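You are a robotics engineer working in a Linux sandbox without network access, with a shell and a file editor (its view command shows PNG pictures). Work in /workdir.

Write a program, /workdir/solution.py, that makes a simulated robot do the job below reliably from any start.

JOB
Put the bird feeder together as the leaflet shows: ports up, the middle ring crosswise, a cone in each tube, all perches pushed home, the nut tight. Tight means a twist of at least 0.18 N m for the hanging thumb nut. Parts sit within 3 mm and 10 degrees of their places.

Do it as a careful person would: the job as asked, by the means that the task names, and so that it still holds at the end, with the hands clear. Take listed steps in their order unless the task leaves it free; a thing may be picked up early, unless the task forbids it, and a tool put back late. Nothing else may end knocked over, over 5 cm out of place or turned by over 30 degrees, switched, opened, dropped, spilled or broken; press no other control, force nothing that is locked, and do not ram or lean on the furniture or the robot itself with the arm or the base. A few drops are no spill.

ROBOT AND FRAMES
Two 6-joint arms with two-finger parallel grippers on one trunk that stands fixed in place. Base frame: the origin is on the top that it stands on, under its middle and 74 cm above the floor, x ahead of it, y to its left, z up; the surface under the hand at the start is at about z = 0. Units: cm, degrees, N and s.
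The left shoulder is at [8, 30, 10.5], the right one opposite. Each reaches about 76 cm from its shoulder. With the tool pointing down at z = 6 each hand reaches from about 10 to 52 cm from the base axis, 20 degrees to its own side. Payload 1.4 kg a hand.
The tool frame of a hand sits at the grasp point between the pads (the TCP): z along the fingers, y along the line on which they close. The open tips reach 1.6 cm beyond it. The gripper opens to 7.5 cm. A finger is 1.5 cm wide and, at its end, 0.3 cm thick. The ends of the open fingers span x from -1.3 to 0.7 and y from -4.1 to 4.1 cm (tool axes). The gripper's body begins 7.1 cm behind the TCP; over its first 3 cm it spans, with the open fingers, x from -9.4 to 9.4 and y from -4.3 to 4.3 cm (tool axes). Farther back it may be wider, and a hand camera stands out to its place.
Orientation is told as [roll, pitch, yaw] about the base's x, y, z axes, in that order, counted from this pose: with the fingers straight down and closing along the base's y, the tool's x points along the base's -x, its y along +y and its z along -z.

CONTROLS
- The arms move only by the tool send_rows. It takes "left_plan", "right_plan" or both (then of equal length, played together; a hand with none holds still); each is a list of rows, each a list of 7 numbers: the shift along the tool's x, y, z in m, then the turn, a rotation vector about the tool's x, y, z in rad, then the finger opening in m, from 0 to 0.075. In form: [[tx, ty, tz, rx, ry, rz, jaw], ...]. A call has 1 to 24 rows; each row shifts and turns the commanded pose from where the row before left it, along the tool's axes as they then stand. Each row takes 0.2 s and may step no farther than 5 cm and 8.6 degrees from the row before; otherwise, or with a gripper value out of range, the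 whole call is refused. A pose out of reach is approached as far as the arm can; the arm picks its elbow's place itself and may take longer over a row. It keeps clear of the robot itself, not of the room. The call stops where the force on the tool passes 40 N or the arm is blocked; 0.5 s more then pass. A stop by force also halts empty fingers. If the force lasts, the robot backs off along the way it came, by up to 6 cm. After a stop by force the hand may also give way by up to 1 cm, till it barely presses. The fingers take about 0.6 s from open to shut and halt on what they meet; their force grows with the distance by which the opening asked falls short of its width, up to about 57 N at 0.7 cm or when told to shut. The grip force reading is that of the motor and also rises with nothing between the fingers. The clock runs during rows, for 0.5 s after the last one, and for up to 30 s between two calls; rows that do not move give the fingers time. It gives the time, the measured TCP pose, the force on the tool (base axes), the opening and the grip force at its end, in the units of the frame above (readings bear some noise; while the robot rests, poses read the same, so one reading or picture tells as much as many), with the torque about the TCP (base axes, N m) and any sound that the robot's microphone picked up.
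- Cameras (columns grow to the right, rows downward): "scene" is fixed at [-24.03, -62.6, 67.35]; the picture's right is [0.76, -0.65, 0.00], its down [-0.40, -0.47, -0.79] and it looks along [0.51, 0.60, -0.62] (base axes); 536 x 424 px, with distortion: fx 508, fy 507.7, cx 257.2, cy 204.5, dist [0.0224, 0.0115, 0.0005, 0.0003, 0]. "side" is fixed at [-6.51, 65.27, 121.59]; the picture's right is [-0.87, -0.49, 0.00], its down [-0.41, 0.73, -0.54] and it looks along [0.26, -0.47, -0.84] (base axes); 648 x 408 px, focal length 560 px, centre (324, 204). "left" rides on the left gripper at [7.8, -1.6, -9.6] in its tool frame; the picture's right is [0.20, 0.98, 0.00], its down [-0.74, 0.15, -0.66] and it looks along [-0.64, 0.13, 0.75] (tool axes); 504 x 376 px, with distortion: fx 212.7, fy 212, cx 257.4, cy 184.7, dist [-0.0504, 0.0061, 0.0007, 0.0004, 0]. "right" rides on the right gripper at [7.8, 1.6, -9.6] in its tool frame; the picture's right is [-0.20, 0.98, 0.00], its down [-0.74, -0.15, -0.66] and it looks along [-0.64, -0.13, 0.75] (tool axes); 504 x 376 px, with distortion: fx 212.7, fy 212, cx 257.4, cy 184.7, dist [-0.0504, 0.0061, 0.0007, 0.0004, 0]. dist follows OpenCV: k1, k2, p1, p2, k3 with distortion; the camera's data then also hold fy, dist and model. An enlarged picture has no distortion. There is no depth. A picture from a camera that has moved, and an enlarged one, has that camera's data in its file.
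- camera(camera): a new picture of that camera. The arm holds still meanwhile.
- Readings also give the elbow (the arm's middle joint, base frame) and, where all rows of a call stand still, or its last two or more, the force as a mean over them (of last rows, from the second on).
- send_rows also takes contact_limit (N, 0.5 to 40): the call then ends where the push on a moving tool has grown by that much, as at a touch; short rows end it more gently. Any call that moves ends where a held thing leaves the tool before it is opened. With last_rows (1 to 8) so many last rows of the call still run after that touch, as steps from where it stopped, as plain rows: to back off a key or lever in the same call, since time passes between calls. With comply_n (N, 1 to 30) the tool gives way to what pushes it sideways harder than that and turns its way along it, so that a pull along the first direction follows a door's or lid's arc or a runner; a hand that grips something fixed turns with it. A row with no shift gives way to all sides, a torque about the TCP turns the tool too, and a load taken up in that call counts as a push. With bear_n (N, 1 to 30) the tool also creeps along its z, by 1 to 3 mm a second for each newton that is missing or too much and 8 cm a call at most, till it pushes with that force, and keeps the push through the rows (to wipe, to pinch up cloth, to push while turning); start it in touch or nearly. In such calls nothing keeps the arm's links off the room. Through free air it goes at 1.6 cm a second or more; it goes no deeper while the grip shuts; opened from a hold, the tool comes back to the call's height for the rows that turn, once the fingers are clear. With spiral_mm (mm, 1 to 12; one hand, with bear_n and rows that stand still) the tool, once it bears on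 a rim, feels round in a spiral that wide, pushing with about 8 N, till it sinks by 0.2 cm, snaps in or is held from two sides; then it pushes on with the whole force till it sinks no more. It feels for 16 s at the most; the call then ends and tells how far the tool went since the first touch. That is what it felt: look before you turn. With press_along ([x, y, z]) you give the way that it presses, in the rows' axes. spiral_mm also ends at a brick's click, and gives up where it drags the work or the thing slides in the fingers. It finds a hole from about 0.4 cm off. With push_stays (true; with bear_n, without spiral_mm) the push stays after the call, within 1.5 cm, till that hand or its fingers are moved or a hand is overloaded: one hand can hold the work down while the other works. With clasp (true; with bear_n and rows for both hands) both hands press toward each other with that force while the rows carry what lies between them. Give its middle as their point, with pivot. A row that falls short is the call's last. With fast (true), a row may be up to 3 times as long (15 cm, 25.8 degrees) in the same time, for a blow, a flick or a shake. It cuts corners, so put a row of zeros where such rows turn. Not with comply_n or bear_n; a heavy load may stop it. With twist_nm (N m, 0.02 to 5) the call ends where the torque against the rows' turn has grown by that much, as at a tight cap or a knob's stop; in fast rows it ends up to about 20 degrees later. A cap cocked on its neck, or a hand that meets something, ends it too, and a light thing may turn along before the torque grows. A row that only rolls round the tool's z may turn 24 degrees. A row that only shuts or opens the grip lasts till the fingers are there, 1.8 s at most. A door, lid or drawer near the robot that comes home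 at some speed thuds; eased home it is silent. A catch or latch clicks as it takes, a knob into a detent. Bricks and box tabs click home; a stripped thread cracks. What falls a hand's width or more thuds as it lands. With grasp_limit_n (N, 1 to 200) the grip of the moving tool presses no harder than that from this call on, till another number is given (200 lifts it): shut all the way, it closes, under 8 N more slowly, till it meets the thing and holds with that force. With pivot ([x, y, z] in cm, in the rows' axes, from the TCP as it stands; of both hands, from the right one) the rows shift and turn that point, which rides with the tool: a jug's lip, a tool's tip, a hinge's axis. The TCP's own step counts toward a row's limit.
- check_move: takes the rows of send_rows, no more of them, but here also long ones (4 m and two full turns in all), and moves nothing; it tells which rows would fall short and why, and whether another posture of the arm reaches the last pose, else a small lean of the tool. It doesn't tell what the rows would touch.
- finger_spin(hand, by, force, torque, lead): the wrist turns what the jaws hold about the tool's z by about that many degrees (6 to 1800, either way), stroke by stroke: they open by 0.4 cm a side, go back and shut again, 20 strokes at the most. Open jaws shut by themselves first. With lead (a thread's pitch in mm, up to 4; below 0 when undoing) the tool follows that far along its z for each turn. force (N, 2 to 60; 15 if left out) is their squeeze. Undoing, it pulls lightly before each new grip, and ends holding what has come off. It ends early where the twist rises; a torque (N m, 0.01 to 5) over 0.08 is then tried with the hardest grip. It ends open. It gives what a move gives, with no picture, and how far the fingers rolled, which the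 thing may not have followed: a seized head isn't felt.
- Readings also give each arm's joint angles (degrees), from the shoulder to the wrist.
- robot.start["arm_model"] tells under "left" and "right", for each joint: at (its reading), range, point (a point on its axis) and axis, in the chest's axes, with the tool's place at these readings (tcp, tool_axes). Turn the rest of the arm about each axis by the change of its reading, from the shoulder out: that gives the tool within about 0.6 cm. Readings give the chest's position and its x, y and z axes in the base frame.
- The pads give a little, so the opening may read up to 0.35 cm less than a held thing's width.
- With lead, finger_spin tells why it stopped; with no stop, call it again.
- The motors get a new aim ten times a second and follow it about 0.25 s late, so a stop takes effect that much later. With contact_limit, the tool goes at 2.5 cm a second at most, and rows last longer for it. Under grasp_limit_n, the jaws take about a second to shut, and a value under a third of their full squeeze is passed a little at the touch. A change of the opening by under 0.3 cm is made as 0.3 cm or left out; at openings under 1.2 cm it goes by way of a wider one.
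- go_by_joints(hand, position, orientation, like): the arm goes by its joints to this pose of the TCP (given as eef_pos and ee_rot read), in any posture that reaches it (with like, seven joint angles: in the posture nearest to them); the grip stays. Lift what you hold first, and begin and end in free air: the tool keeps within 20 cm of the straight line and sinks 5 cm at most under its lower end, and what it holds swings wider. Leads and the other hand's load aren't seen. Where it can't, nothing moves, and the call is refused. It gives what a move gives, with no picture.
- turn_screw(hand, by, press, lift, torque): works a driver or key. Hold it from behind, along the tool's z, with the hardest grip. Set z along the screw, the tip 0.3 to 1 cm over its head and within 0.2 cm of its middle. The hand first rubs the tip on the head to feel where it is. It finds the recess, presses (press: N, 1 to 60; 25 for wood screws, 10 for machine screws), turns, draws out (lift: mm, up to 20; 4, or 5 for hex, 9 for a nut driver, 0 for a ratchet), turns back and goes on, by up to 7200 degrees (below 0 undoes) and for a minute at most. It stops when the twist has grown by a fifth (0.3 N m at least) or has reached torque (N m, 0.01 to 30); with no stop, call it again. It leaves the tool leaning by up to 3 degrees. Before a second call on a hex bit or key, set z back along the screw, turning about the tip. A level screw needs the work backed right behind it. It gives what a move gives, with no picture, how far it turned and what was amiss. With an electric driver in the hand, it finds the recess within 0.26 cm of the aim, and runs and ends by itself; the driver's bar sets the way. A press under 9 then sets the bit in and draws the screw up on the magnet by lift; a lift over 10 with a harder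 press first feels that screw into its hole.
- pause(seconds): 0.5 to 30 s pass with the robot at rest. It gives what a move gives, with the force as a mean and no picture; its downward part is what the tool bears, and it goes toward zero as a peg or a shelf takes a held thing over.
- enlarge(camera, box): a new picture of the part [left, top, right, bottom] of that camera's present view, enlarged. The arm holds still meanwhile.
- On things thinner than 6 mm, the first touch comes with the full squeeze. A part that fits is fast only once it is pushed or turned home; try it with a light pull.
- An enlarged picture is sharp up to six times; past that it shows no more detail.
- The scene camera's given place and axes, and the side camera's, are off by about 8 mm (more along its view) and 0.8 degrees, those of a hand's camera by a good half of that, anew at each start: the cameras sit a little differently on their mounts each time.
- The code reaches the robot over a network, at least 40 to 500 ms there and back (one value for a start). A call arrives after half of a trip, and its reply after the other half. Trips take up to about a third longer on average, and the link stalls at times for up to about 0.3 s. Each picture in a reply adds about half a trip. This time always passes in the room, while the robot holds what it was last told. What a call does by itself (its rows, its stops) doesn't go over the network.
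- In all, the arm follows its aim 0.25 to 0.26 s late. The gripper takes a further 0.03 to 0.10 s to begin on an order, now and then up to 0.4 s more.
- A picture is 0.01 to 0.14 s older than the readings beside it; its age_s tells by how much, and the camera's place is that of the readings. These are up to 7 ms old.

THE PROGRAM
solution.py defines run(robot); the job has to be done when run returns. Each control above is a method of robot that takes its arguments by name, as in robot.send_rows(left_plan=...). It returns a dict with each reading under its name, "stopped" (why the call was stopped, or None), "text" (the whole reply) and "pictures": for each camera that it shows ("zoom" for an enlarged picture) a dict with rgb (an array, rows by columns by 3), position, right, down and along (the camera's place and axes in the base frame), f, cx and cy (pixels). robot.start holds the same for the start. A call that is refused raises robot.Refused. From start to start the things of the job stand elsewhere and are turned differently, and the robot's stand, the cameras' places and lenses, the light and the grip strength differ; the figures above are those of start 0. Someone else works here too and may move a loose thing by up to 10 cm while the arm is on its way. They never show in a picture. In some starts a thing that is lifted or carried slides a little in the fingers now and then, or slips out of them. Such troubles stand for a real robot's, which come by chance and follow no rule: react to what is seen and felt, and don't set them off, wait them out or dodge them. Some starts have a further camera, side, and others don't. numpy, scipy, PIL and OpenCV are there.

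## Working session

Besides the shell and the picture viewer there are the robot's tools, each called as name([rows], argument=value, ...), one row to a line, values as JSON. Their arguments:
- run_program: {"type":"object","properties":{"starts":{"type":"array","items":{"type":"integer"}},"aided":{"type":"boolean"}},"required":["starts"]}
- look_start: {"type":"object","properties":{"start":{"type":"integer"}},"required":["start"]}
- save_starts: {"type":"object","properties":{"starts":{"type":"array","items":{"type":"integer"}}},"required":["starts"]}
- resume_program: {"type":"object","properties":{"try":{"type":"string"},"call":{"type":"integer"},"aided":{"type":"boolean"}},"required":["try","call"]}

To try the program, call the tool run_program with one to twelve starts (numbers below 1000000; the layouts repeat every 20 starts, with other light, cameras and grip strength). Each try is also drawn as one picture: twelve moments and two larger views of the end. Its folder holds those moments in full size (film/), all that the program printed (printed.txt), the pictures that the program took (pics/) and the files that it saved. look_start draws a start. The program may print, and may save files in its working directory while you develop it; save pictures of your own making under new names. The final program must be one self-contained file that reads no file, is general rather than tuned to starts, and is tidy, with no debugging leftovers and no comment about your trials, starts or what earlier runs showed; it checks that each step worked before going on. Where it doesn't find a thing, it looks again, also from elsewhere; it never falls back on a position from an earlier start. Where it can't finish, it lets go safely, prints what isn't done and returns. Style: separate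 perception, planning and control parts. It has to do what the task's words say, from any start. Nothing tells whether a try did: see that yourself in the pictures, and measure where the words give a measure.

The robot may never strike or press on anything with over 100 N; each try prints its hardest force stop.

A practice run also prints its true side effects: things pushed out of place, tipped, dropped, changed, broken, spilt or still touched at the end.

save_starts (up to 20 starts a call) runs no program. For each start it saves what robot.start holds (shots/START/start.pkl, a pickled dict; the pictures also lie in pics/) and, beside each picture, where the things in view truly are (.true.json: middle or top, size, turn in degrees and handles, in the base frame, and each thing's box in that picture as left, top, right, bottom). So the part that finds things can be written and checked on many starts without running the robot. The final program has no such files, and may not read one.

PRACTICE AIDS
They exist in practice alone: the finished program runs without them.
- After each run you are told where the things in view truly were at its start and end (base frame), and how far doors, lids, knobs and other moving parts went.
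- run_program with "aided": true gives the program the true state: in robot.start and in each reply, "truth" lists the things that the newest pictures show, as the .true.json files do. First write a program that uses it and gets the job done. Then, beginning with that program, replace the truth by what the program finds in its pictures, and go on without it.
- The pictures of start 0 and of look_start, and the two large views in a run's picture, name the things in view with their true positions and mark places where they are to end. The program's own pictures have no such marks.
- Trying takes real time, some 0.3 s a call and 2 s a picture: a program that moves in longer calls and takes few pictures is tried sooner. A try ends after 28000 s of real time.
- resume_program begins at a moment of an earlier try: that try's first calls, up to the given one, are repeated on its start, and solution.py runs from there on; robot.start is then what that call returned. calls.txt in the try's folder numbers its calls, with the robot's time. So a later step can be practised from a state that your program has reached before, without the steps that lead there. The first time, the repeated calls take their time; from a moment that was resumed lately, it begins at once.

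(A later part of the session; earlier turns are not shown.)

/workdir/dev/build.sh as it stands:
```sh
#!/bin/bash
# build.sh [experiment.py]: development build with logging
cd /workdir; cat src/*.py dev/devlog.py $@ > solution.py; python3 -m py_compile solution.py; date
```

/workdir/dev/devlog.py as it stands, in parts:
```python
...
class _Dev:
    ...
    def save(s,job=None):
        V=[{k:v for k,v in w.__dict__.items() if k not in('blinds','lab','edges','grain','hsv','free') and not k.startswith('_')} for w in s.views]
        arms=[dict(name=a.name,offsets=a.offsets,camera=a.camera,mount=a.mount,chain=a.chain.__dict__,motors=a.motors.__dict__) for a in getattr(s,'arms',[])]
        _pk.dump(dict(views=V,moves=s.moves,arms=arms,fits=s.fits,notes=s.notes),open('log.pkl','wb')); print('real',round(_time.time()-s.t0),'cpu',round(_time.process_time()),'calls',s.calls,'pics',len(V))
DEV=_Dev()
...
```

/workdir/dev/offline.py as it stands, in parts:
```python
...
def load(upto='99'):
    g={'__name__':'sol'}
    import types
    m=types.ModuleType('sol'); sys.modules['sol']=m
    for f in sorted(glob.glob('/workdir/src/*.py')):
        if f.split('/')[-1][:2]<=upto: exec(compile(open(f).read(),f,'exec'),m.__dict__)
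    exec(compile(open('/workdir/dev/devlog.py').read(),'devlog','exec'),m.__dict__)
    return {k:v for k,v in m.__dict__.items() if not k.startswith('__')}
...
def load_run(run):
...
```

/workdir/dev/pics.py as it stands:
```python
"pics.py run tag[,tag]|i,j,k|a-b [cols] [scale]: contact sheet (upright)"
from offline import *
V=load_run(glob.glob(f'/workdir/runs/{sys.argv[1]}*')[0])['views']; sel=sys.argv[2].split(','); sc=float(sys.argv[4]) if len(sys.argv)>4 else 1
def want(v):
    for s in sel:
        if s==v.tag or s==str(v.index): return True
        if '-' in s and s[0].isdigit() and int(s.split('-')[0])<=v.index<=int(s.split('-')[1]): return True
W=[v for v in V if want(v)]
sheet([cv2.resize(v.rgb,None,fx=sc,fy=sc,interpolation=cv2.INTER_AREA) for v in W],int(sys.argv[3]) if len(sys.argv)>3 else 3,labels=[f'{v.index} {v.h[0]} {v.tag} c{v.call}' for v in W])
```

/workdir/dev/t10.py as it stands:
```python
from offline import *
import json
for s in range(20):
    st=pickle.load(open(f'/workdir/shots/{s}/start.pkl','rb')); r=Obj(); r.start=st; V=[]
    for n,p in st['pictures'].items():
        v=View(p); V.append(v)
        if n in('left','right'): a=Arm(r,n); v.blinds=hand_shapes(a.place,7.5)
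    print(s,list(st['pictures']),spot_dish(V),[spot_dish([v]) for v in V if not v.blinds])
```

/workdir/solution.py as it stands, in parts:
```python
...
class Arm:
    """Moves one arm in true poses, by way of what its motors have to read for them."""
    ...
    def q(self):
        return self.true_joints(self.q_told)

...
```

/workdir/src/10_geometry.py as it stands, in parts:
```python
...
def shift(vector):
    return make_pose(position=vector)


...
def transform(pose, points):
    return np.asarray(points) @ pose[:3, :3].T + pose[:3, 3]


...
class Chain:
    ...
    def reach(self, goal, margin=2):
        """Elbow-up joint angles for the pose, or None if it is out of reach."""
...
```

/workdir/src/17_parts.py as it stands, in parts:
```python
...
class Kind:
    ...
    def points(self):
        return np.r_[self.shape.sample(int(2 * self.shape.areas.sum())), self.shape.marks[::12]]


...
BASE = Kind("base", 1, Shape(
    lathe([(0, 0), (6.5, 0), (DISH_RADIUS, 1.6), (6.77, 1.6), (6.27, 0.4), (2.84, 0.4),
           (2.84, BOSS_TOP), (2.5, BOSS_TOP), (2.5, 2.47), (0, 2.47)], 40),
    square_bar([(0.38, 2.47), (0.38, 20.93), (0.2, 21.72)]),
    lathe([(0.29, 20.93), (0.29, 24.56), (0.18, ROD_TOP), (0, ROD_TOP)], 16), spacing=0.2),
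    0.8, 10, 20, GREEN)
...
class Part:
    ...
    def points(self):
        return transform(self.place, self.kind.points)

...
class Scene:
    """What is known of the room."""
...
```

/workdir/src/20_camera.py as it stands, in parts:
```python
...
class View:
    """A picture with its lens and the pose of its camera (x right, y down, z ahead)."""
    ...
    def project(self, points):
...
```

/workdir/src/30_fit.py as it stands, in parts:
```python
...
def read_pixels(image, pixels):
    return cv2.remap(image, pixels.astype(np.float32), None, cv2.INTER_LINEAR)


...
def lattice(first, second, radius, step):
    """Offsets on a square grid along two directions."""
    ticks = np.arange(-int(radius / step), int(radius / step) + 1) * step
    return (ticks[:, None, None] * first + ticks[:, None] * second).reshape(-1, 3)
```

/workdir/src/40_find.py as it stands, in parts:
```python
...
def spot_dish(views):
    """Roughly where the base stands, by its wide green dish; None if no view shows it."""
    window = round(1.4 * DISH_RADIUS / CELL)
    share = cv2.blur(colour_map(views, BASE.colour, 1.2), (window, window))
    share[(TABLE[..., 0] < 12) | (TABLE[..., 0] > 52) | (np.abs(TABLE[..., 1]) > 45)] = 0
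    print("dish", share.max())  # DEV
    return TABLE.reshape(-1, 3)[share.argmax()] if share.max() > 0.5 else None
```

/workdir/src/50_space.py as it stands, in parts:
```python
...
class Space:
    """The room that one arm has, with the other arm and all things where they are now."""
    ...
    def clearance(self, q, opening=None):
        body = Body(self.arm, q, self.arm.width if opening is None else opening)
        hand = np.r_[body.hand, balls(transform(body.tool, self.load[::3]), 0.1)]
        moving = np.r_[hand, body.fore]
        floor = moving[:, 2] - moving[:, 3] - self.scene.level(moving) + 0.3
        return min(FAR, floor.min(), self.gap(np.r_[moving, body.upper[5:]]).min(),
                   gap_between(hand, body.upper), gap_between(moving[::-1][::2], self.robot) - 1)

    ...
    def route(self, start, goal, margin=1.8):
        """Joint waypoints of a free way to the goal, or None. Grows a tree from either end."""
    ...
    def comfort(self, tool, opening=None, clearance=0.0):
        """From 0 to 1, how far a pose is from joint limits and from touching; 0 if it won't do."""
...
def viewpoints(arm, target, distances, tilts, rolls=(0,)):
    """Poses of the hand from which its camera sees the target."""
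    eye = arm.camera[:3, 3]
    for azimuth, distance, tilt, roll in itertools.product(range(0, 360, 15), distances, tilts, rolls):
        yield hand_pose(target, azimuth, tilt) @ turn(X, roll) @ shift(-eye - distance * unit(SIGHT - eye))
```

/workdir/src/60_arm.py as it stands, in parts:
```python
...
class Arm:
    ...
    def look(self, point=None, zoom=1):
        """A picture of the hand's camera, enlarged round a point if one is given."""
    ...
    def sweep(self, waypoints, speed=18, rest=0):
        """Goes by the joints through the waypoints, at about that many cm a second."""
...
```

```bash
cd /workdir/dev; cat > t11.py <<'EOF'
from offline import *
import json
for s in range(20):
    st=pickle.load(open(f'/workdir/shots/{s}/start.pkl','rb')); T=[t for f in glob.glob(f'/workdir/shots/{s}/pics/*.true.json') for t in (lambda j:j if isinstance(j,list) else j.get('things',[]))(json.load(open(f)))]
    b=np.array([t['centre'] for t in T if 'base' in t['name']][0])*[1,1,0]; o=''
    for n in('scene','side'):
        v=View(st['pictures'][n])
        for P in (b+lattice(X,Y,4,.5)+Z, b+lattice(X,Y,2,.5)+[8,19,0]):
            h=read_pixels(v.hsv,v.project(P)[None])[0]; q=np.percentile(h,[20,80],axis=0); o+=' | H%3d-%3d S%.2f-%.2f V%.2f-%.2f'%tuple(q.T.ravel())
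    print('%2d'%s,o)
EOF
python3 t11.py
```

```text
 0  | H150-155 S0.33-0.41 V0.30-0.45 | H 33-181 S0.18-0.33 V0.40-0.71 | H157-159 S0.34-0.40 V0.33-0.41 | H213-218 S0.05-0.10 V0.44-0.53
 1  | H 35-161 S0.32-0.45 V0.17-0.39 | H 32- 35 S0.28-0.29 V0.56-0.62 | H161-164 S0.31-0.35 V0.36-0.41 | H 55-187 S0.16-0.22 V0.49-0.71
 2  | H159-161 S0.36-0.42 V0.46-0.60 | H 35-186 S0.19-0.29 V0.73-0.90 | H166-168 S0.36-0.40 V0.47-0.53 | H 38-189 S0.23-0.26 V0.56-0.82
 3  | H159-161 S0.34-0.39 V0.35-0.45 | H 32- 35 S0.26-0.32 V0.49-0.67 | H157-159 S0.31-0.35 V0.41-0.48 | H 33-184 S0.16-0.27 V0.60-0.80
 4  | H155-162 S0.36-0.43 V0.32-0.43 | H184-186 S0.20-0.21 V0.72-0.74 | H162-166 S0.35-0.39 V0.35-0.42 | H 35-186 S0.18-0.29 V0.51-0.69
 5  | H152-154 S0.32-0.39 V0.41-0.51 | H 52-178 S0.13-0.49 V0.63-0.75 | H157-161 S0.28-0.33 V0.40-0.50 | H181-183 S0.14-0.16 V0.73-0.75
 6  | H159-164 S0.37-0.41 V0.34-0.43 | H187-188 S0.22-0.23 V0.71-0.72 | H167-170 S0.30-0.35 V0.38-0.44 | H188-189 S0.21-0.23 V0.66-0.70
 7  | H152-155 S0.30-0.37 V0.30-0.41 | H 31- 34 S0.32-0.37 V0.42-0.61 | H159-161 S0.34-0.42 V0.32-0.42 | H185-187 S0.20-0.22 V0.71-0.77
 8  | H159-163 S0.39-0.45 V0.31-0.44 | H187-188 S0.23-0.24 V0.77-0.79 | H156-158 S0.34-0.38 V0.35-0.42 | H 70-177 S0.17-0.21 V0.50-0.70
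 9  | H161-164 S0.34-0.42 V0.31-0.41 | H 37-190 S0.22-0.26 V0.52-0.71 | H165-170 S0.27-0.31 V0.37-0.45 | H 34-188 S0.19-0.27 V0.54-0.71
10  | H159-164 S0.36-0.43 V0.28-0.38 | H181-192 S0.17-0.21 V0.43-0.71 | H172-176 S0.40-0.45 V0.35-0.42 | H167-195 S0.19-0.32 V0.47-0.74
11  | H222-226 S0.13-0.16 V0.36-0.53 | H 31-196 S0.17-0.26 V0.45-0.77 | H167-171 S0.28-0.32 V0.33-0.39 | H191-194 S0.19-0.24 V0.55-0.66
12  | H197-222 S0.18-0.24 V0.29-0.38 | H195-196 S0.27-0.28 V0.62-0.65 | H170-174 S0.28-0.32 V0.31-0.37 | H 33-190 S0.18-0.28 V0.37-0.59
13  | H150-153 S0.36-0.44 V0.24-0.34 | H168-178 S0.18-0.19 V0.54-0.62 | H155-158 S0.29-0.33 V0.33-0.40 | H 31-179 S0.16-0.36 V0.44-0.65
14  | H212-220 S0.08-0.11 V0.37-0.50 | H 36-185 S0.18-0.27 V0.60-0.75 | H158-159 S0.34-0.38 V0.44-0.50 | H 36-182 S0.17-0.30 V0.58-0.76
15  | H152-154 S0.35-0.43 V0.33-0.44 | H 78-180 S0.13-0.17 V0.59-0.73 | H163-167 S0.32-0.36 V0.38-0.45 | H182-189 S0.19-0.23 V0.59-0.74
16  | H157-163 S0.36-0.42 V0.31-0.42 | H186-188 S0.20-0.21 V0.69-0.71 | H159-162 S0.32-0.37 V0.38-0.44 | H 57-183 S0.17-0.37 V0.67-0.72
17  | H156-158 S0.29-0.42 V0.36-0.52 | H217-228 S0.08-0.12 V0.33-0.49 | H166-171 S0.30-0.35 V0.36-0.45 | H114-189 S0.21-0.25 V0.45-0.73
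18  | H 11- 95 S0.06-0.09 V0.46-0.75 | H110-346 S0.02-0.05 V0.32-0.83 | H153-155 S0.29-0.33 V0.32-0.38 | H177-179 S0.16-0.17 V0.59-0.62
19  | H164-169 S0.35-0.43 V0.37-0.45 | H 60-217 S0.15-0.34 V0.38-0.78 | H169-172 S0.34-0.38 V0.36-0.42 | H 29-196 S0.20-0.26 V0.50-0.75
```

```bash
cd /workdir; sed -i 's/^GREEN = .*/GREEN = (115, 0.26, 0.05), (179, 1, 0.62)/' src/17_parts.py; sed -i 's/share.max() > 0.5 else/share.max() > 0.45 else/' src/40_find.py; cd dev;  python3 t10.py | tr '\n' ' ' | sed 's/dish \(0\...\)[0-9]*/\1/g; s/\] \([01]\.\)/]\n\1/g' | sed "s/\['scene.*side'\]//" | cut -c1-42 | paste - -
cat > e10.py <<'EOF'
def run(robot):
    L,R=Arm(robot,'left'),Arm(robot,'right'); L.partner,R.partner=R,L; DEV.arms=[L,R]
    V=[View(p) for n,p in robot.start['pictures'].items() if n in('scene','side')]+[L.look(),R.look()]
    dish=spot_dish(V); print(dish)
    scene=Scene(Part(BASE,shift(dish)))
    scene.fixtures=np.r_[dish+[23,0,15]+lattice(Y,Z,24,2),np.array([35,0,3.5])+lattice(X/3,Y,70,2)]
    chance=np.random.default_rng(0); plans=[]
    for arm in (L,R):
        side=np.sign(arm.chain.points[0,1]); space=Space(arm,scene,partner=False); plan=[]
        sights=[(dish+[x,side*y,1],(25,30),(-20,-5,10,25)) for x,y in ((13,30),(13,42),(3,42),(-7,42),(-7,30),(3,30),(13,18),(3,18),(-7,18),(-5,3),(10,5),(0,0))]
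        sights+=[(dish+[0,0,z],(27,31),(45,55,65)) for z in (10,20,25)]
        if side<0: sights=sights[::-1]
        for target,dist,tilts in sights:
            poses=list(viewpoints(arm,target,dist,tilts,(-20,0,20)))
            for k in chance.permutation(len(poses)):
                if space.comfort(poses[k],clearance=3.5)>.6: plan.append(arm.chain.reach(poses[k])); break
            else: print('no pose',arm.name,target)
        plans.append(plan)
    print('planned',_time.process_time()); DEV.tag='survey'
    for pair in itertools.zip_longest(*plans):
        for arm,q in zip((L,R),pair):
            if q is None: continue
            space=Space(arm,scene)
            way=space.route(arm.q_aim,q,3.5) if space.clearance(q)>3 else None
            if way is None: print('no way',arm.name); continue
            arm.sweep(way,speed=24,rest=2); arm.look()
    DEV.tag='finger'
    for arm in (L,R): arm.look(transform(arm.place,[0,0,-1]),2)
    DEV.notes=[robot.start['truth'],dish]
    DEV.save()
EOF
./build.sh dev/e10.py
```

```text
0.85 0.80 0.84 0  [30.75 -2.    0.  ] [arr	0.81 0.82 0.83 1  [29.   -6.25  0.  ] [arr
0.90 0.85 0.89 2  [26.5  -7.75  0.  ] [arr	0.90 0.87 0.84 3  [25.25 -1.75  0.  ] [arr
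0.89 0.86 0.86 4  [25.25 -4.5   0.  ] [arr	0.88 0.83 0.84 5  [27.5 -4.   0. ] [array(
0.90 0.84 0.87 6  [26.25 -3.75  0.  ] [arr	0.83 0.85 0.79 7  [31.  -1.5  0. ] [array(
0.88 0.86 0.84 8  [26.   -3.75  0.  ] [arr	0.89 0.89 0.83 9  [31.5  -7.75  0.  ] [arr
0.88 0.79 0.90 10  [25.75 -2.5   0.  ] [ar	0.43 0.24 0.79 11  None [None, array([31. 
0.54 0.36 0.80 12  [31.5 -9.   0. ] [None,	0.84 0.85 0.78 13  [31.75 22.25  0.  ] [ar
0.57 0.35 0.88 14  [25.75 -2.    0.  ] [No	0.88 0.70 0.88 15  [25.  -2.5  0. ] [array
0.86 0.84 0.85 16  [32.  -3.5  0. ] [array	0.90 0.82 0.86 17  [31.25 -9.    0.  ] [ar
0.65 0.27 0.86 18  [26.25 -3.75  0.  ] [No	0.90 0.85 0.88 19  [24.   -2.75  0.  ] [ar
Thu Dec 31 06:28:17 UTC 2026
```

run_program(starts=[1,4,10,12,13,18], aided=true)

```text
start 1: the program ran to its end; ended at 112 s after 59 calls; force stops 0; side effects: none; picture: runs/012_start1/film.png
truly, at the start (base frame, cm): bird feeder base middle [31.0, -8.0, 12.4], turned -90.0 degrees; port ring middle [43.2, 30.2, 1.9], turned -92.0 degrees; yellow seed cone middle [42.7, 12.6, 1.7], turned -92.0 degrees; clear seed tube middle [42.9, 20.0, 2.3], turned -92.0 degrees; wooden perch middle [32.8, -36.6, 2.0], turned -96.0 degrees; wooden perch middle [31.5, -48.9, 2.0], turned -96.0 degrees; port ring middle [33.2, 30.5, 1.9], turned -92.0 degrees; yellow seed cone middle [32.7, 12.9, 1.7], turned -92.0 degrees; clear seed tube middle [32.9, 20.3, 2.3], turned -92.0 degrees; wooden perch middle [27.8, -36.1, 2.0], turned -96.0 degrees; wooden perch middle [26.5, -48.4, 2.0], turned -96.0 degrees; port ring middle [23.2, 30.8, 1.9], turned -92.0 degrees; yellow seed cone middle [22.7, 13.2, 1.7], turned -92.0 degrees; clear seed tube middle [22.9, 20.6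, 2.3], turned -92.0 degrees; wooden perch middle [22.8, -35.6, 2.0], turned -96.0 degrees; wooden perch middle [21.6, -47.9, 2.0], turned -96.0 degrees
truly, at the end (base frame, cm): bird feeder base middle [31.0, -8.0, 12.4], turned -90.0 degrees; port ring middle [43.2, 30.2, 1.9], turned -92.0 degrees; yellow seed cone middle [42.7, 12.6, 1.7], turned -92.0 degrees; clear seed tube middle [42.9, 20.0, 2.3], turned -92.0 degrees; wooden perch middle [32.8, -36.6, 2.0], turned -96.0 degrees; wooden perch middle [31.5, -48.9, 2.0], turned -96.0 degrees; port ring middle [33.2, 30.5, 1.9], turned -92.0 degrees; yellow seed cone middle [32.7, 12.9, 1.7], turned -92.0 degrees; clear seed tube middle [32.9, 20.3, 2.3], turned -92.0 degrees; wooden perch middle [27.8, -36.1, 2.0], turned -96.0 degrees; wooden perch middle [26.5, -48.4, 2.0], turned -96.0 degrees; port ring middle [23.2, 30.8, 1.9], turned -92.0 degrees; yellow seed cone middle [22.7, 13.2, 1.7], turned -92.0 degrees; clear seed tube middle [22.9, 20.6, 2.3], turned -92.0 degrees; wooden perch middle [22.8, -35.6, 2.0], turned -96.0 degrees; wooden perch middle [21.6, -47.9, 2.0], turned -96.0 degrees
dish 0.8167883
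[29.   -6.25  0.  ]
no pose left [22.   35.75  1.  ]
no pose left [22.   23.75  1.  ]
no pose right [ 22.   -24.25   1.  ]
no pose right [ 22.   -36.25   1.  ]
planned 2.624534743
real 95 cpu 5 calls 59 pics 30

start 4: the program ran to its end; ended at 113 s after 61 calls; force stops 0; side effects: none; picture: runs/012_start4/film.png
truly, at the start (base frame, cm): bird feeder base middle [26.0, -3.0, 12.4], turned -90.0 degrees; port ring middle [38.5, 36.2, 1.9], turned -91.0 degrees; yellow seed cone middle [38.3, 18.6, 1.7], turned -91.0 degrees; clear seed tube middle [38.4, 26.0, 2.3], turned -91.0 degrees; wooden perch middle [26.6, -27.3, 2.0], turned -90.0 degrees; wooden perch middle [26.6, -39.7, 2.0], turned -90.0 degrees; port ring middle [28.5, 36.4, 1.9], turned -91.0 degrees; yellow seed cone middle [28.3, 18.8, 1.7], turned -91.0 degrees; clear seed tube middle [28.4, 26.2, 2.3], turned -91.0 degrees; wooden perch middle [21.6, -27.3, 2.0], turned -90.0 degrees; wooden perch middle [21.6, -39.7, 2.0], turned -90.0 degrees; port ring middle [18.5, 36.5, 1.9], turned -91.0 degrees; yellow seed cone middle [18.3, 18.9, 1.7], turned -91.0 degrees; clear seed tube middle [18.4, 26.3, 2.3], turned -91.0 degrees; wooden perch middle [16.6, -27.3, 2.0], turned -90.0 degrees; wooden perch middle [16.6, -39.7, 2.0], turned -90.0 degrees
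truly, at the end (base frame, cm): bird feeder base middle [26.5, 6.0, 12.4], turned -91.0 degrees; port ring middle [38.5, 36.2, 1.9], turned -91.0 degrees; yellow seed cone middle [38.3, 18.6, 1.7], turned -91.0 degrees; clear seed tube middle [38.4, 26.0, 2.3], turned -91.0 degrees; wooden perch middle [26.6, -27.3, 2.0], turned -90.0 degrees; wooden perch middle [26.6, -39.7, 2.0], turned -90.0 degrees; port ring middle [28.5, 36.4, 1.9], turned -91.0 degrees; yellow seed cone middle [28.3, 18.8, 1.7], turned -91.0 degrees; clear seed tube middle [28.4, 26.2, 2.3], turned -91.0 degrees; wooden perch middle [21.6, -27.3, 2.0], turned -90.0 degrees; wooden perch middle [21.6, -39.7, 2.0], turned -90.0 degrees; port ring middle [18.5, 36.5, 1.9], turned -91.0 degrees; yellow seed cone middle [18.3, 18.9, 1.7], turned -91.0 degrees; clear seed tube middle [18.4, 26.3, 2.3], turned -91.0 degrees; wooden perch middle [16.6, -27.3, 2.0], turned -90.0 degrees; wooden perch middle [16.6, -39.7, 2.0], turned -90.0 degrees
dish 0.89557946
[25.25 -4.5   0.  ]
no pose left [18.25 37.5   1.  ]
no pose left [18.25 25.5   1.  ]
no pose right [ 18.25 -22.5    1.  ]
no pose right [ 18.25 -34.5    1.  ]
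planned 2.026515012
real 102 cpu 5 calls 61 pics 30

start 10: the program ran to its end; ended at 117 s after 63 calls; force stops 0; side effects: none; picture: runs/012_start10/film.png
truly, at the start (base frame, cm): bird feeder base middle [26.0, -3.0, 12.4], turned -90.0 degrees; port ring middle [39.5, 34.7, 1.9], turned -90.0 degrees; yellow seed cone middle [39.5, 17.1, 1.7], turned -90.0 degrees; clear seed tube middle [39.5, 24.5, 2.3], turned -90.0 degrees; wooden perch middle [26.6, -27.3, 2.0], turned -90.0 degrees; wooden perch middle [26.6, -39.7, 2.0], turned -90.0 degrees; port ring middle [29.5, 34.7, 1.9], turned -90.0 degrees; yellow seed cone middle [29.5, 17.1, 1.7], turned -90.0 degrees; clear seed tube middle [29.5, 24.5, 2.3], turned -90.0 degrees; wooden perch middle [21.6, -27.3, 2.0], turned -90.0 degrees; wooden perch middle [21.6, -39.7, 2.0], turned -90.0 degrees; port ring middle [19.5, 34.7, 1.9], turned -90.0 degrees; yellow seed cone middle [19.5, 17.1, 1.7], turned -90.0 degrees; clear seed tube middle [19.5, 24.5, 2.3], turned -90.0 degrees; wooden perch middle [16.6, -27.3, 2.0], turned -90.0 degrees; wooden perch middle [16.6, -39.7, 2.0], turned -90.0 degrees
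truly, at the end (base frame, cm): bird feeder base middle [26.0, -3.0, 12.4], turned -90.0 degrees; port ring middle [39.5, 34.7, 1.9], turned -90.0 degrees; yellow seed cone middle [39.5, 17.1, 1.7], turned -90.0 degrees; clear seed tube middle [39.5, 24.5, 2.3], turned -90.0 degrees; wooden perch middle [26.6, -27.3, 2.0], turned -90.0 degrees; wooden perch middle [26.6, -39.7, 2.0], turned -90.0 degrees; port ring middle [29.5, 34.7, 1.9], turned -90.0 degrees; yellow seed cone middle [29.5, 17.1, 1.7], turned -90.0 degrees; clear seed tube middle [29.5, 24.5, 2.3], turned -90.0 degrees; wooden perch middle [21.6, -27.3, 2.0], turned -90.0 degrees; wooden perch middle [21.6, -39.7, 2.0], turned -90.0 degrees; port ring middle [19.5, 34.7, 1.9], turned -90.0 degrees; yellow seed cone middle [19.5, 17.1, 1.7], turned -90.0 degrees; clear seed tube middle [19.5, 24.5, 2.3], turned -90.0 degrees; wooden perch middle [16.6, -27.3, 2.0], turned -90.0 degrees; wooden perch middle [16.6, -39.7, 2.0], turned -90.0 degrees
dish 0.88898295
[25.75 -2.5   0.  ]
no pose left [18.75 39.5   1.  ]
no pose left [18.75 27.5   1.  ]
no pose right [ 18.75 -20.5    1.  ]
no pose right [ 18.75 -32.5    1.  ]
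planned 2.190886767
real 103 cpu 6 calls 63 pics 30

start 12: the program ran to its end; ended at 145 s after 71 calls; force stops 0; side effects: none; picture: runs/012_start12/film.png
truly, at the start (base frame, cm): bird feeder base middle [31.0, -8.0, 12.4], turned -90.0 degrees; port ring middle [42.7, 30.7, 1.9], turned -91.0 degrees; yellow seed cone middle [42.5, 13.1, 1.7], turned -91.0 degrees; clear seed tube middle [42.6, 20.5, 2.3], turned -91.0 degrees; wooden perch middle [31.6, -32.3, 2.0], turned -90.0 degrees; wooden perch middle [31.6, -44.7, 2.0], turned -90.0 degrees; port ring middle [32.7, 30.8, 1.9], turned -91.0 degrees; yellow seed cone middle [32.5, 13.2, 1.7], turned -91.0 degrees; clear seed tube middle [32.6, 20.6, 2.3], turned -91.0 degrees; wooden perch middle [26.6, -32.3, 2.0], turned -90.0 degrees; wooden perch middle [26.6, -44.7, 2.0], turned -90.0 degrees; port ring middle [22.7, 31.0, 1.9], turned -91.0 degrees; yellow seed cone middle [22.5, 13.4, 1.7], turned -91.0 degrees; clear seed tube middle [22.6, 20.8, 2.3], turned -91.0 degrees; wooden perch middle [21.6, -32.3, 2.0], turned -90.0 degrees; wooden perch middle [21.6, -44.7, 2.0], turned -90.0 degrees
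truly, at the end (base frame, cm): bird feeder base middle [31.0, -8.0, 12.4], turned -90.0 degrees; port ring middle [42.7, 30.7, 1.9], turned -91.0 degrees; yellow seed cone middle [42.5, 13.1, 1.7], turned -91.0 degrees; clear seed tube middle [42.6, 20.5, 2.3], turned -91.0 degrees; wooden perch middle [31.6, -32.3, 2.0], turned -90.0 degrees; wooden perch middle [31.6, -44.7, 2.0], turned -90.0 degrees; port ring middle [32.7, 30.8, 1.9], turned -91.0 degrees; yellow seed cone middle [32.5, 13.2, 1.7], turned -91.0 degrees; clear seed tube middle [32.6, 20.6, 2.3], turned -91.0 degrees; wooden perch middle [26.6, -32.3, 2.0], turned -90.0 degrees; wooden perch middle [26.6, -44.7, 2.0], turned -90.0 degrees; port ring middle [22.7, 31.0, 1.9], turned -91.0 degrees; yellow seed cone middle [22.5, 13.4, 1.7], turned -91.0 degrees; clear seed tube middle [22.6, 20.8, 2.3], turned -91.0 degrees; wooden perch middle [21.6, -32.3, 2.0], turned -90.0 degrees; wooden perch middle [21.6, -44.7, 2.0], turned -90.0 degrees
dish 0.5499348
[31.5 -9.   0. ]
planned 1.816677241
real 126 cpu 6 calls 71 pics 34

start 13: the program ran to its end; ended at 134 s after 64 calls; force stops 0; side effects: none; picture: runs/012_start13/film.png
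truly, at the start (base frame, cm): bird feeder base middle [31.0, 22.0, 12.4], turned -90.0 degrees; port ring middle [42.7, 59.7, 1.9], turned -91.0 degrees; yellow seed cone middle [42.6, 42.1, 1.7], turned -91.0 degrees; clear seed tube middle [42.6, 49.5, 2.3], turned -91.0 degrees; wooden perch middle [31.0, -4.8, 2.0], turned -93.0 degrees; wooden perch middle [30.4, -17.2, 2.0], turned -93.0 degrees; port ring middle [32.7, 59.8, 1.9], turned -91.0 degrees; yellow seed cone middle [32.6, 42.2, 1.7], turned -91.0 degrees; clear seed tube middle [32.6, 49.6, 2.3], turned -91.0 degrees; wooden perch middle [26.0, -4.6, 2.0], turned -93.0 degrees; wooden perch middle [25.4, -16.9, 2.0], turned -93.0 degrees; port ring middle [22.7, 59.9, 1.9], turned -91.0 degrees; yellow seed cone middle [22.6, 42.3, 1.7], turned -91.0 degrees; clear seed tube middle [22.6, 49.7, 2.3], turned -91.0 degrees; wooden perch middle [21.0, -4.3, 2.0], turned -93.0 degrees; wooden perch middle [20.4, -16.7, 2.0], turned -93.0 degrees
truly, at the end (base frame, cm): bird feeder base middle [31.0, 22.0, 12.4], turned -90.0 degrees; port ring middle [42.7, 59.7, 1.9], turned -91.0 degrees; yellow seed cone middle [42.6, 42.1, 1.7], turned -91.0 degrees; clear seed tube middle [42.6, 49.5, 2.3], turned -91.0 degrees; wooden perch middle [31.0, -4.8, 2.0], turned -93.0 degrees; wooden perch middle [30.4, -17.2, 2.0], turned -93.0 degrees; port ring middle [32.7, 59.8, 1.9], turned -91.0 degrees; yellow seed cone middle [32.6, 42.2, 1.7], turned -91.0 degrees; clear seed tube middle [32.6, 49.6, 2.3], turned -91.0 degrees; wooden perch middle [26.0, -4.6, 2.0], turned -93.0 degrees; wooden perch middle [25.4, -16.9, 2.0], turned -93.0 degrees; port ring middle [22.7, 59.9, 1.9], turned -91.0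 degrees; yellow seed cone middle [22.6, 42.3, 1.7], turned -91.0 degrees; clear seed tube middle [22.6, 49.7, 2.3], turned -91.0 degrees; wooden perch middle [21.0, -4.3, 2.0], turned -93.0 degrees; wooden perch middle [20.4, -16.7, 2.0], turned -93.0 degrees
dish 0.83870727
[31.75 22.25  0.  ]
planned 1.889721909
no way left
real 109 cpu 4 calls 64 pics 33

start 18: the program ran to its end; ended at 116 s after 62 calls; force stops 0; side effects: none; picture: runs/012_start18/film.png
truly, at the start (base frame, cm): bird feeder base middle [26.0, -3.0, 12.4], turned -90.0 degrees; port ring middle [39.5, 34.7, 1.9], turned -90.0 degrees; yellow seed cone middle [39.5, 17.1, 1.7], turned -90.0 degrees; clear seed tube middle [39.5, 24.5, 2.3], turned -90.0 degrees; wooden perch middle [26.6, -27.3, 2.0], turned -90.0 degrees; wooden perch middle [26.6, -39.7, 2.0], turned -90.0 degrees; port ring middle [29.5, 34.7, 1.9], turned -90.0 degrees; yellow seed cone middle [29.5, 17.1, 1.7], turned -90.0 degrees; clear seed tube middle [29.5, 24.5, 2.3], turned -90.0 degrees; wooden perch middle [21.6, -27.3, 2.0], turned -90.0 degrees; wooden perch middle [21.6, -39.7, 2.0], turned -90.0 degrees; port ring middle [19.5, 34.7, 1.9], turned -90.0 degrees; yellow seed cone middle [19.5, 17.1, 1.7], turned -90.0 degrees; clear seed tube middle [19.5, 24.5, 2.3], turned -90.0 degrees; wooden perch middle [16.6, -27.3, 2.0], turned -90.0 degrees; wooden perch middle [16.6, -39.7, 2.0], turned -90.0 degrees
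truly, at the end (base frame, cm): bird feeder base middle [26.0, -3.0, 12.4], turned -90.0 degrees; port ring middle [39.5, 34.7, 1.9], turned -90.0 degrees; yellow seed cone middle [39.5, 17.1, 1.7], turned -90.0 degrees; clear seed tube middle [39.5, 24.5, 2.3], turned -90.0 degrees; wooden perch middle [26.6, -27.3, 2.0], turned -90.0 degrees; wooden perch middle [26.6, -39.7, 2.0], turned -90.0 degrees; port ring middle [29.5, 34.7, 1.9], turned -90.0 degrees; yellow seed cone middle [29.5, 17.1, 1.7], turned -90.0 degrees; clear seed tube middle [29.5, 24.5, 2.3], turned -90.0 degrees; wooden perch middle [21.6, -27.3, 2.0], turned -90.0 degrees; wooden perch middle [21.6, -39.7, 2.0], turned -90.0 degrees; port ring middle [19.5, 34.7, 1.9], turned -90.0 degrees; yellow seed cone middle [19.5, 17.1, 1.7], turned -90.0 degrees; clear seed tube middle [19.5, 24.5, 2.3], turned -90.0 degrees; wooden perch middle [16.6, -27.3, 2.0], turned -90.0 degrees; wooden perch middle [16.6, -39.7, 2.0], turned -90.0 degrees
dish 0.65001816
[26.25 -3.75  0.  ]
no pose left [19.25 38.25  1.  ]
no pose left [19.25 26.25  1.  ]
no pose right [ 19.25 -21.75   1.  ]
no pose right [ 19.25 -33.75   1.  ]
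planned 2.215269712
real 101 cpu 6 calls 62 pics 30
```

```bash
cd /workdir/dev; cat > t12.py <<'EOF'
from offline import *
L=load_run('/workdir/runs/012_start4'); last=None
for m in L['moves']:
    b=[t['centre'] for t in m['d']['truth'] if 'base' in t['name']]
    print(m['call'],m['d']['time_s'],m['h'],m['pose'][:3,3].round(),b if b!=last else ''); last=b
EOF
python3 t12.py | paste - -; python3 pics.py 012_start4 survey,finger 6 0.55
```

```text
3 5.4 left [36. 30. 13.] [[26.0, -3.0, 12.4]]	5 12.4 right [ 37. -22.  26.] 
6 17.5 right [ 16. -14.  32.] [[26.6, 6.6, 12.4]]	8 20.0 left [32. 33. 17.] 
10 22.3 right [ 17. -15.  28.] 	12 24.6 left [27. 39. 14.] 
14 26.9 right [ 15. -13.  18.] 	16 30.6 left [26. 25. 14.] 
18 32.7 right [14. -9. 15.] 	20 37.5 left [33. 25. 14.] 
22 42.7 right [ 33. -17.  12.] 	24 47.6 left [25. 14. 14.] 
26 51.4 right [ 17. -18.  15.] 	28 54.3 left [17. 17. 14.] 
30 57.8 right [ 25. -26.  13.] 	32 63.5 left [24.  7. 10.] [[23.2, 3.3, 13.7]]
34 66.4 right [ 28. -19.  15.] 	36 68.3 left [37. 10. 11.] [[26.7, 6.1, 12.4]]
38 72.3 right [ 21. -40.  11.] 	40 74.2 left [30.  6. 15.] [[25.6, 4.6, 13.1]]
42 80.0 right [ 23. -43.  13.] 	43 81.8 right [ 23. -44.  13.] 
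45 84.1 left [26.  9. 17.] [[26.5, 6.0, 12.4]]	47 89.8 right [ 16. -46.  14.] 
48 91.7 right [ 16. -48.  14.] 	50 94.4 left [19.  9. 22.] 
52 100.1 right [ 32. -46.  15.] 	53 102.4 right [ 37. -48.  14.] 
55 105.1 left [19.  7. 32.] 	57 110.8 right [ 33. -33.  13.] 
58 112.0 right [ 33. -33.  13.] 	
```

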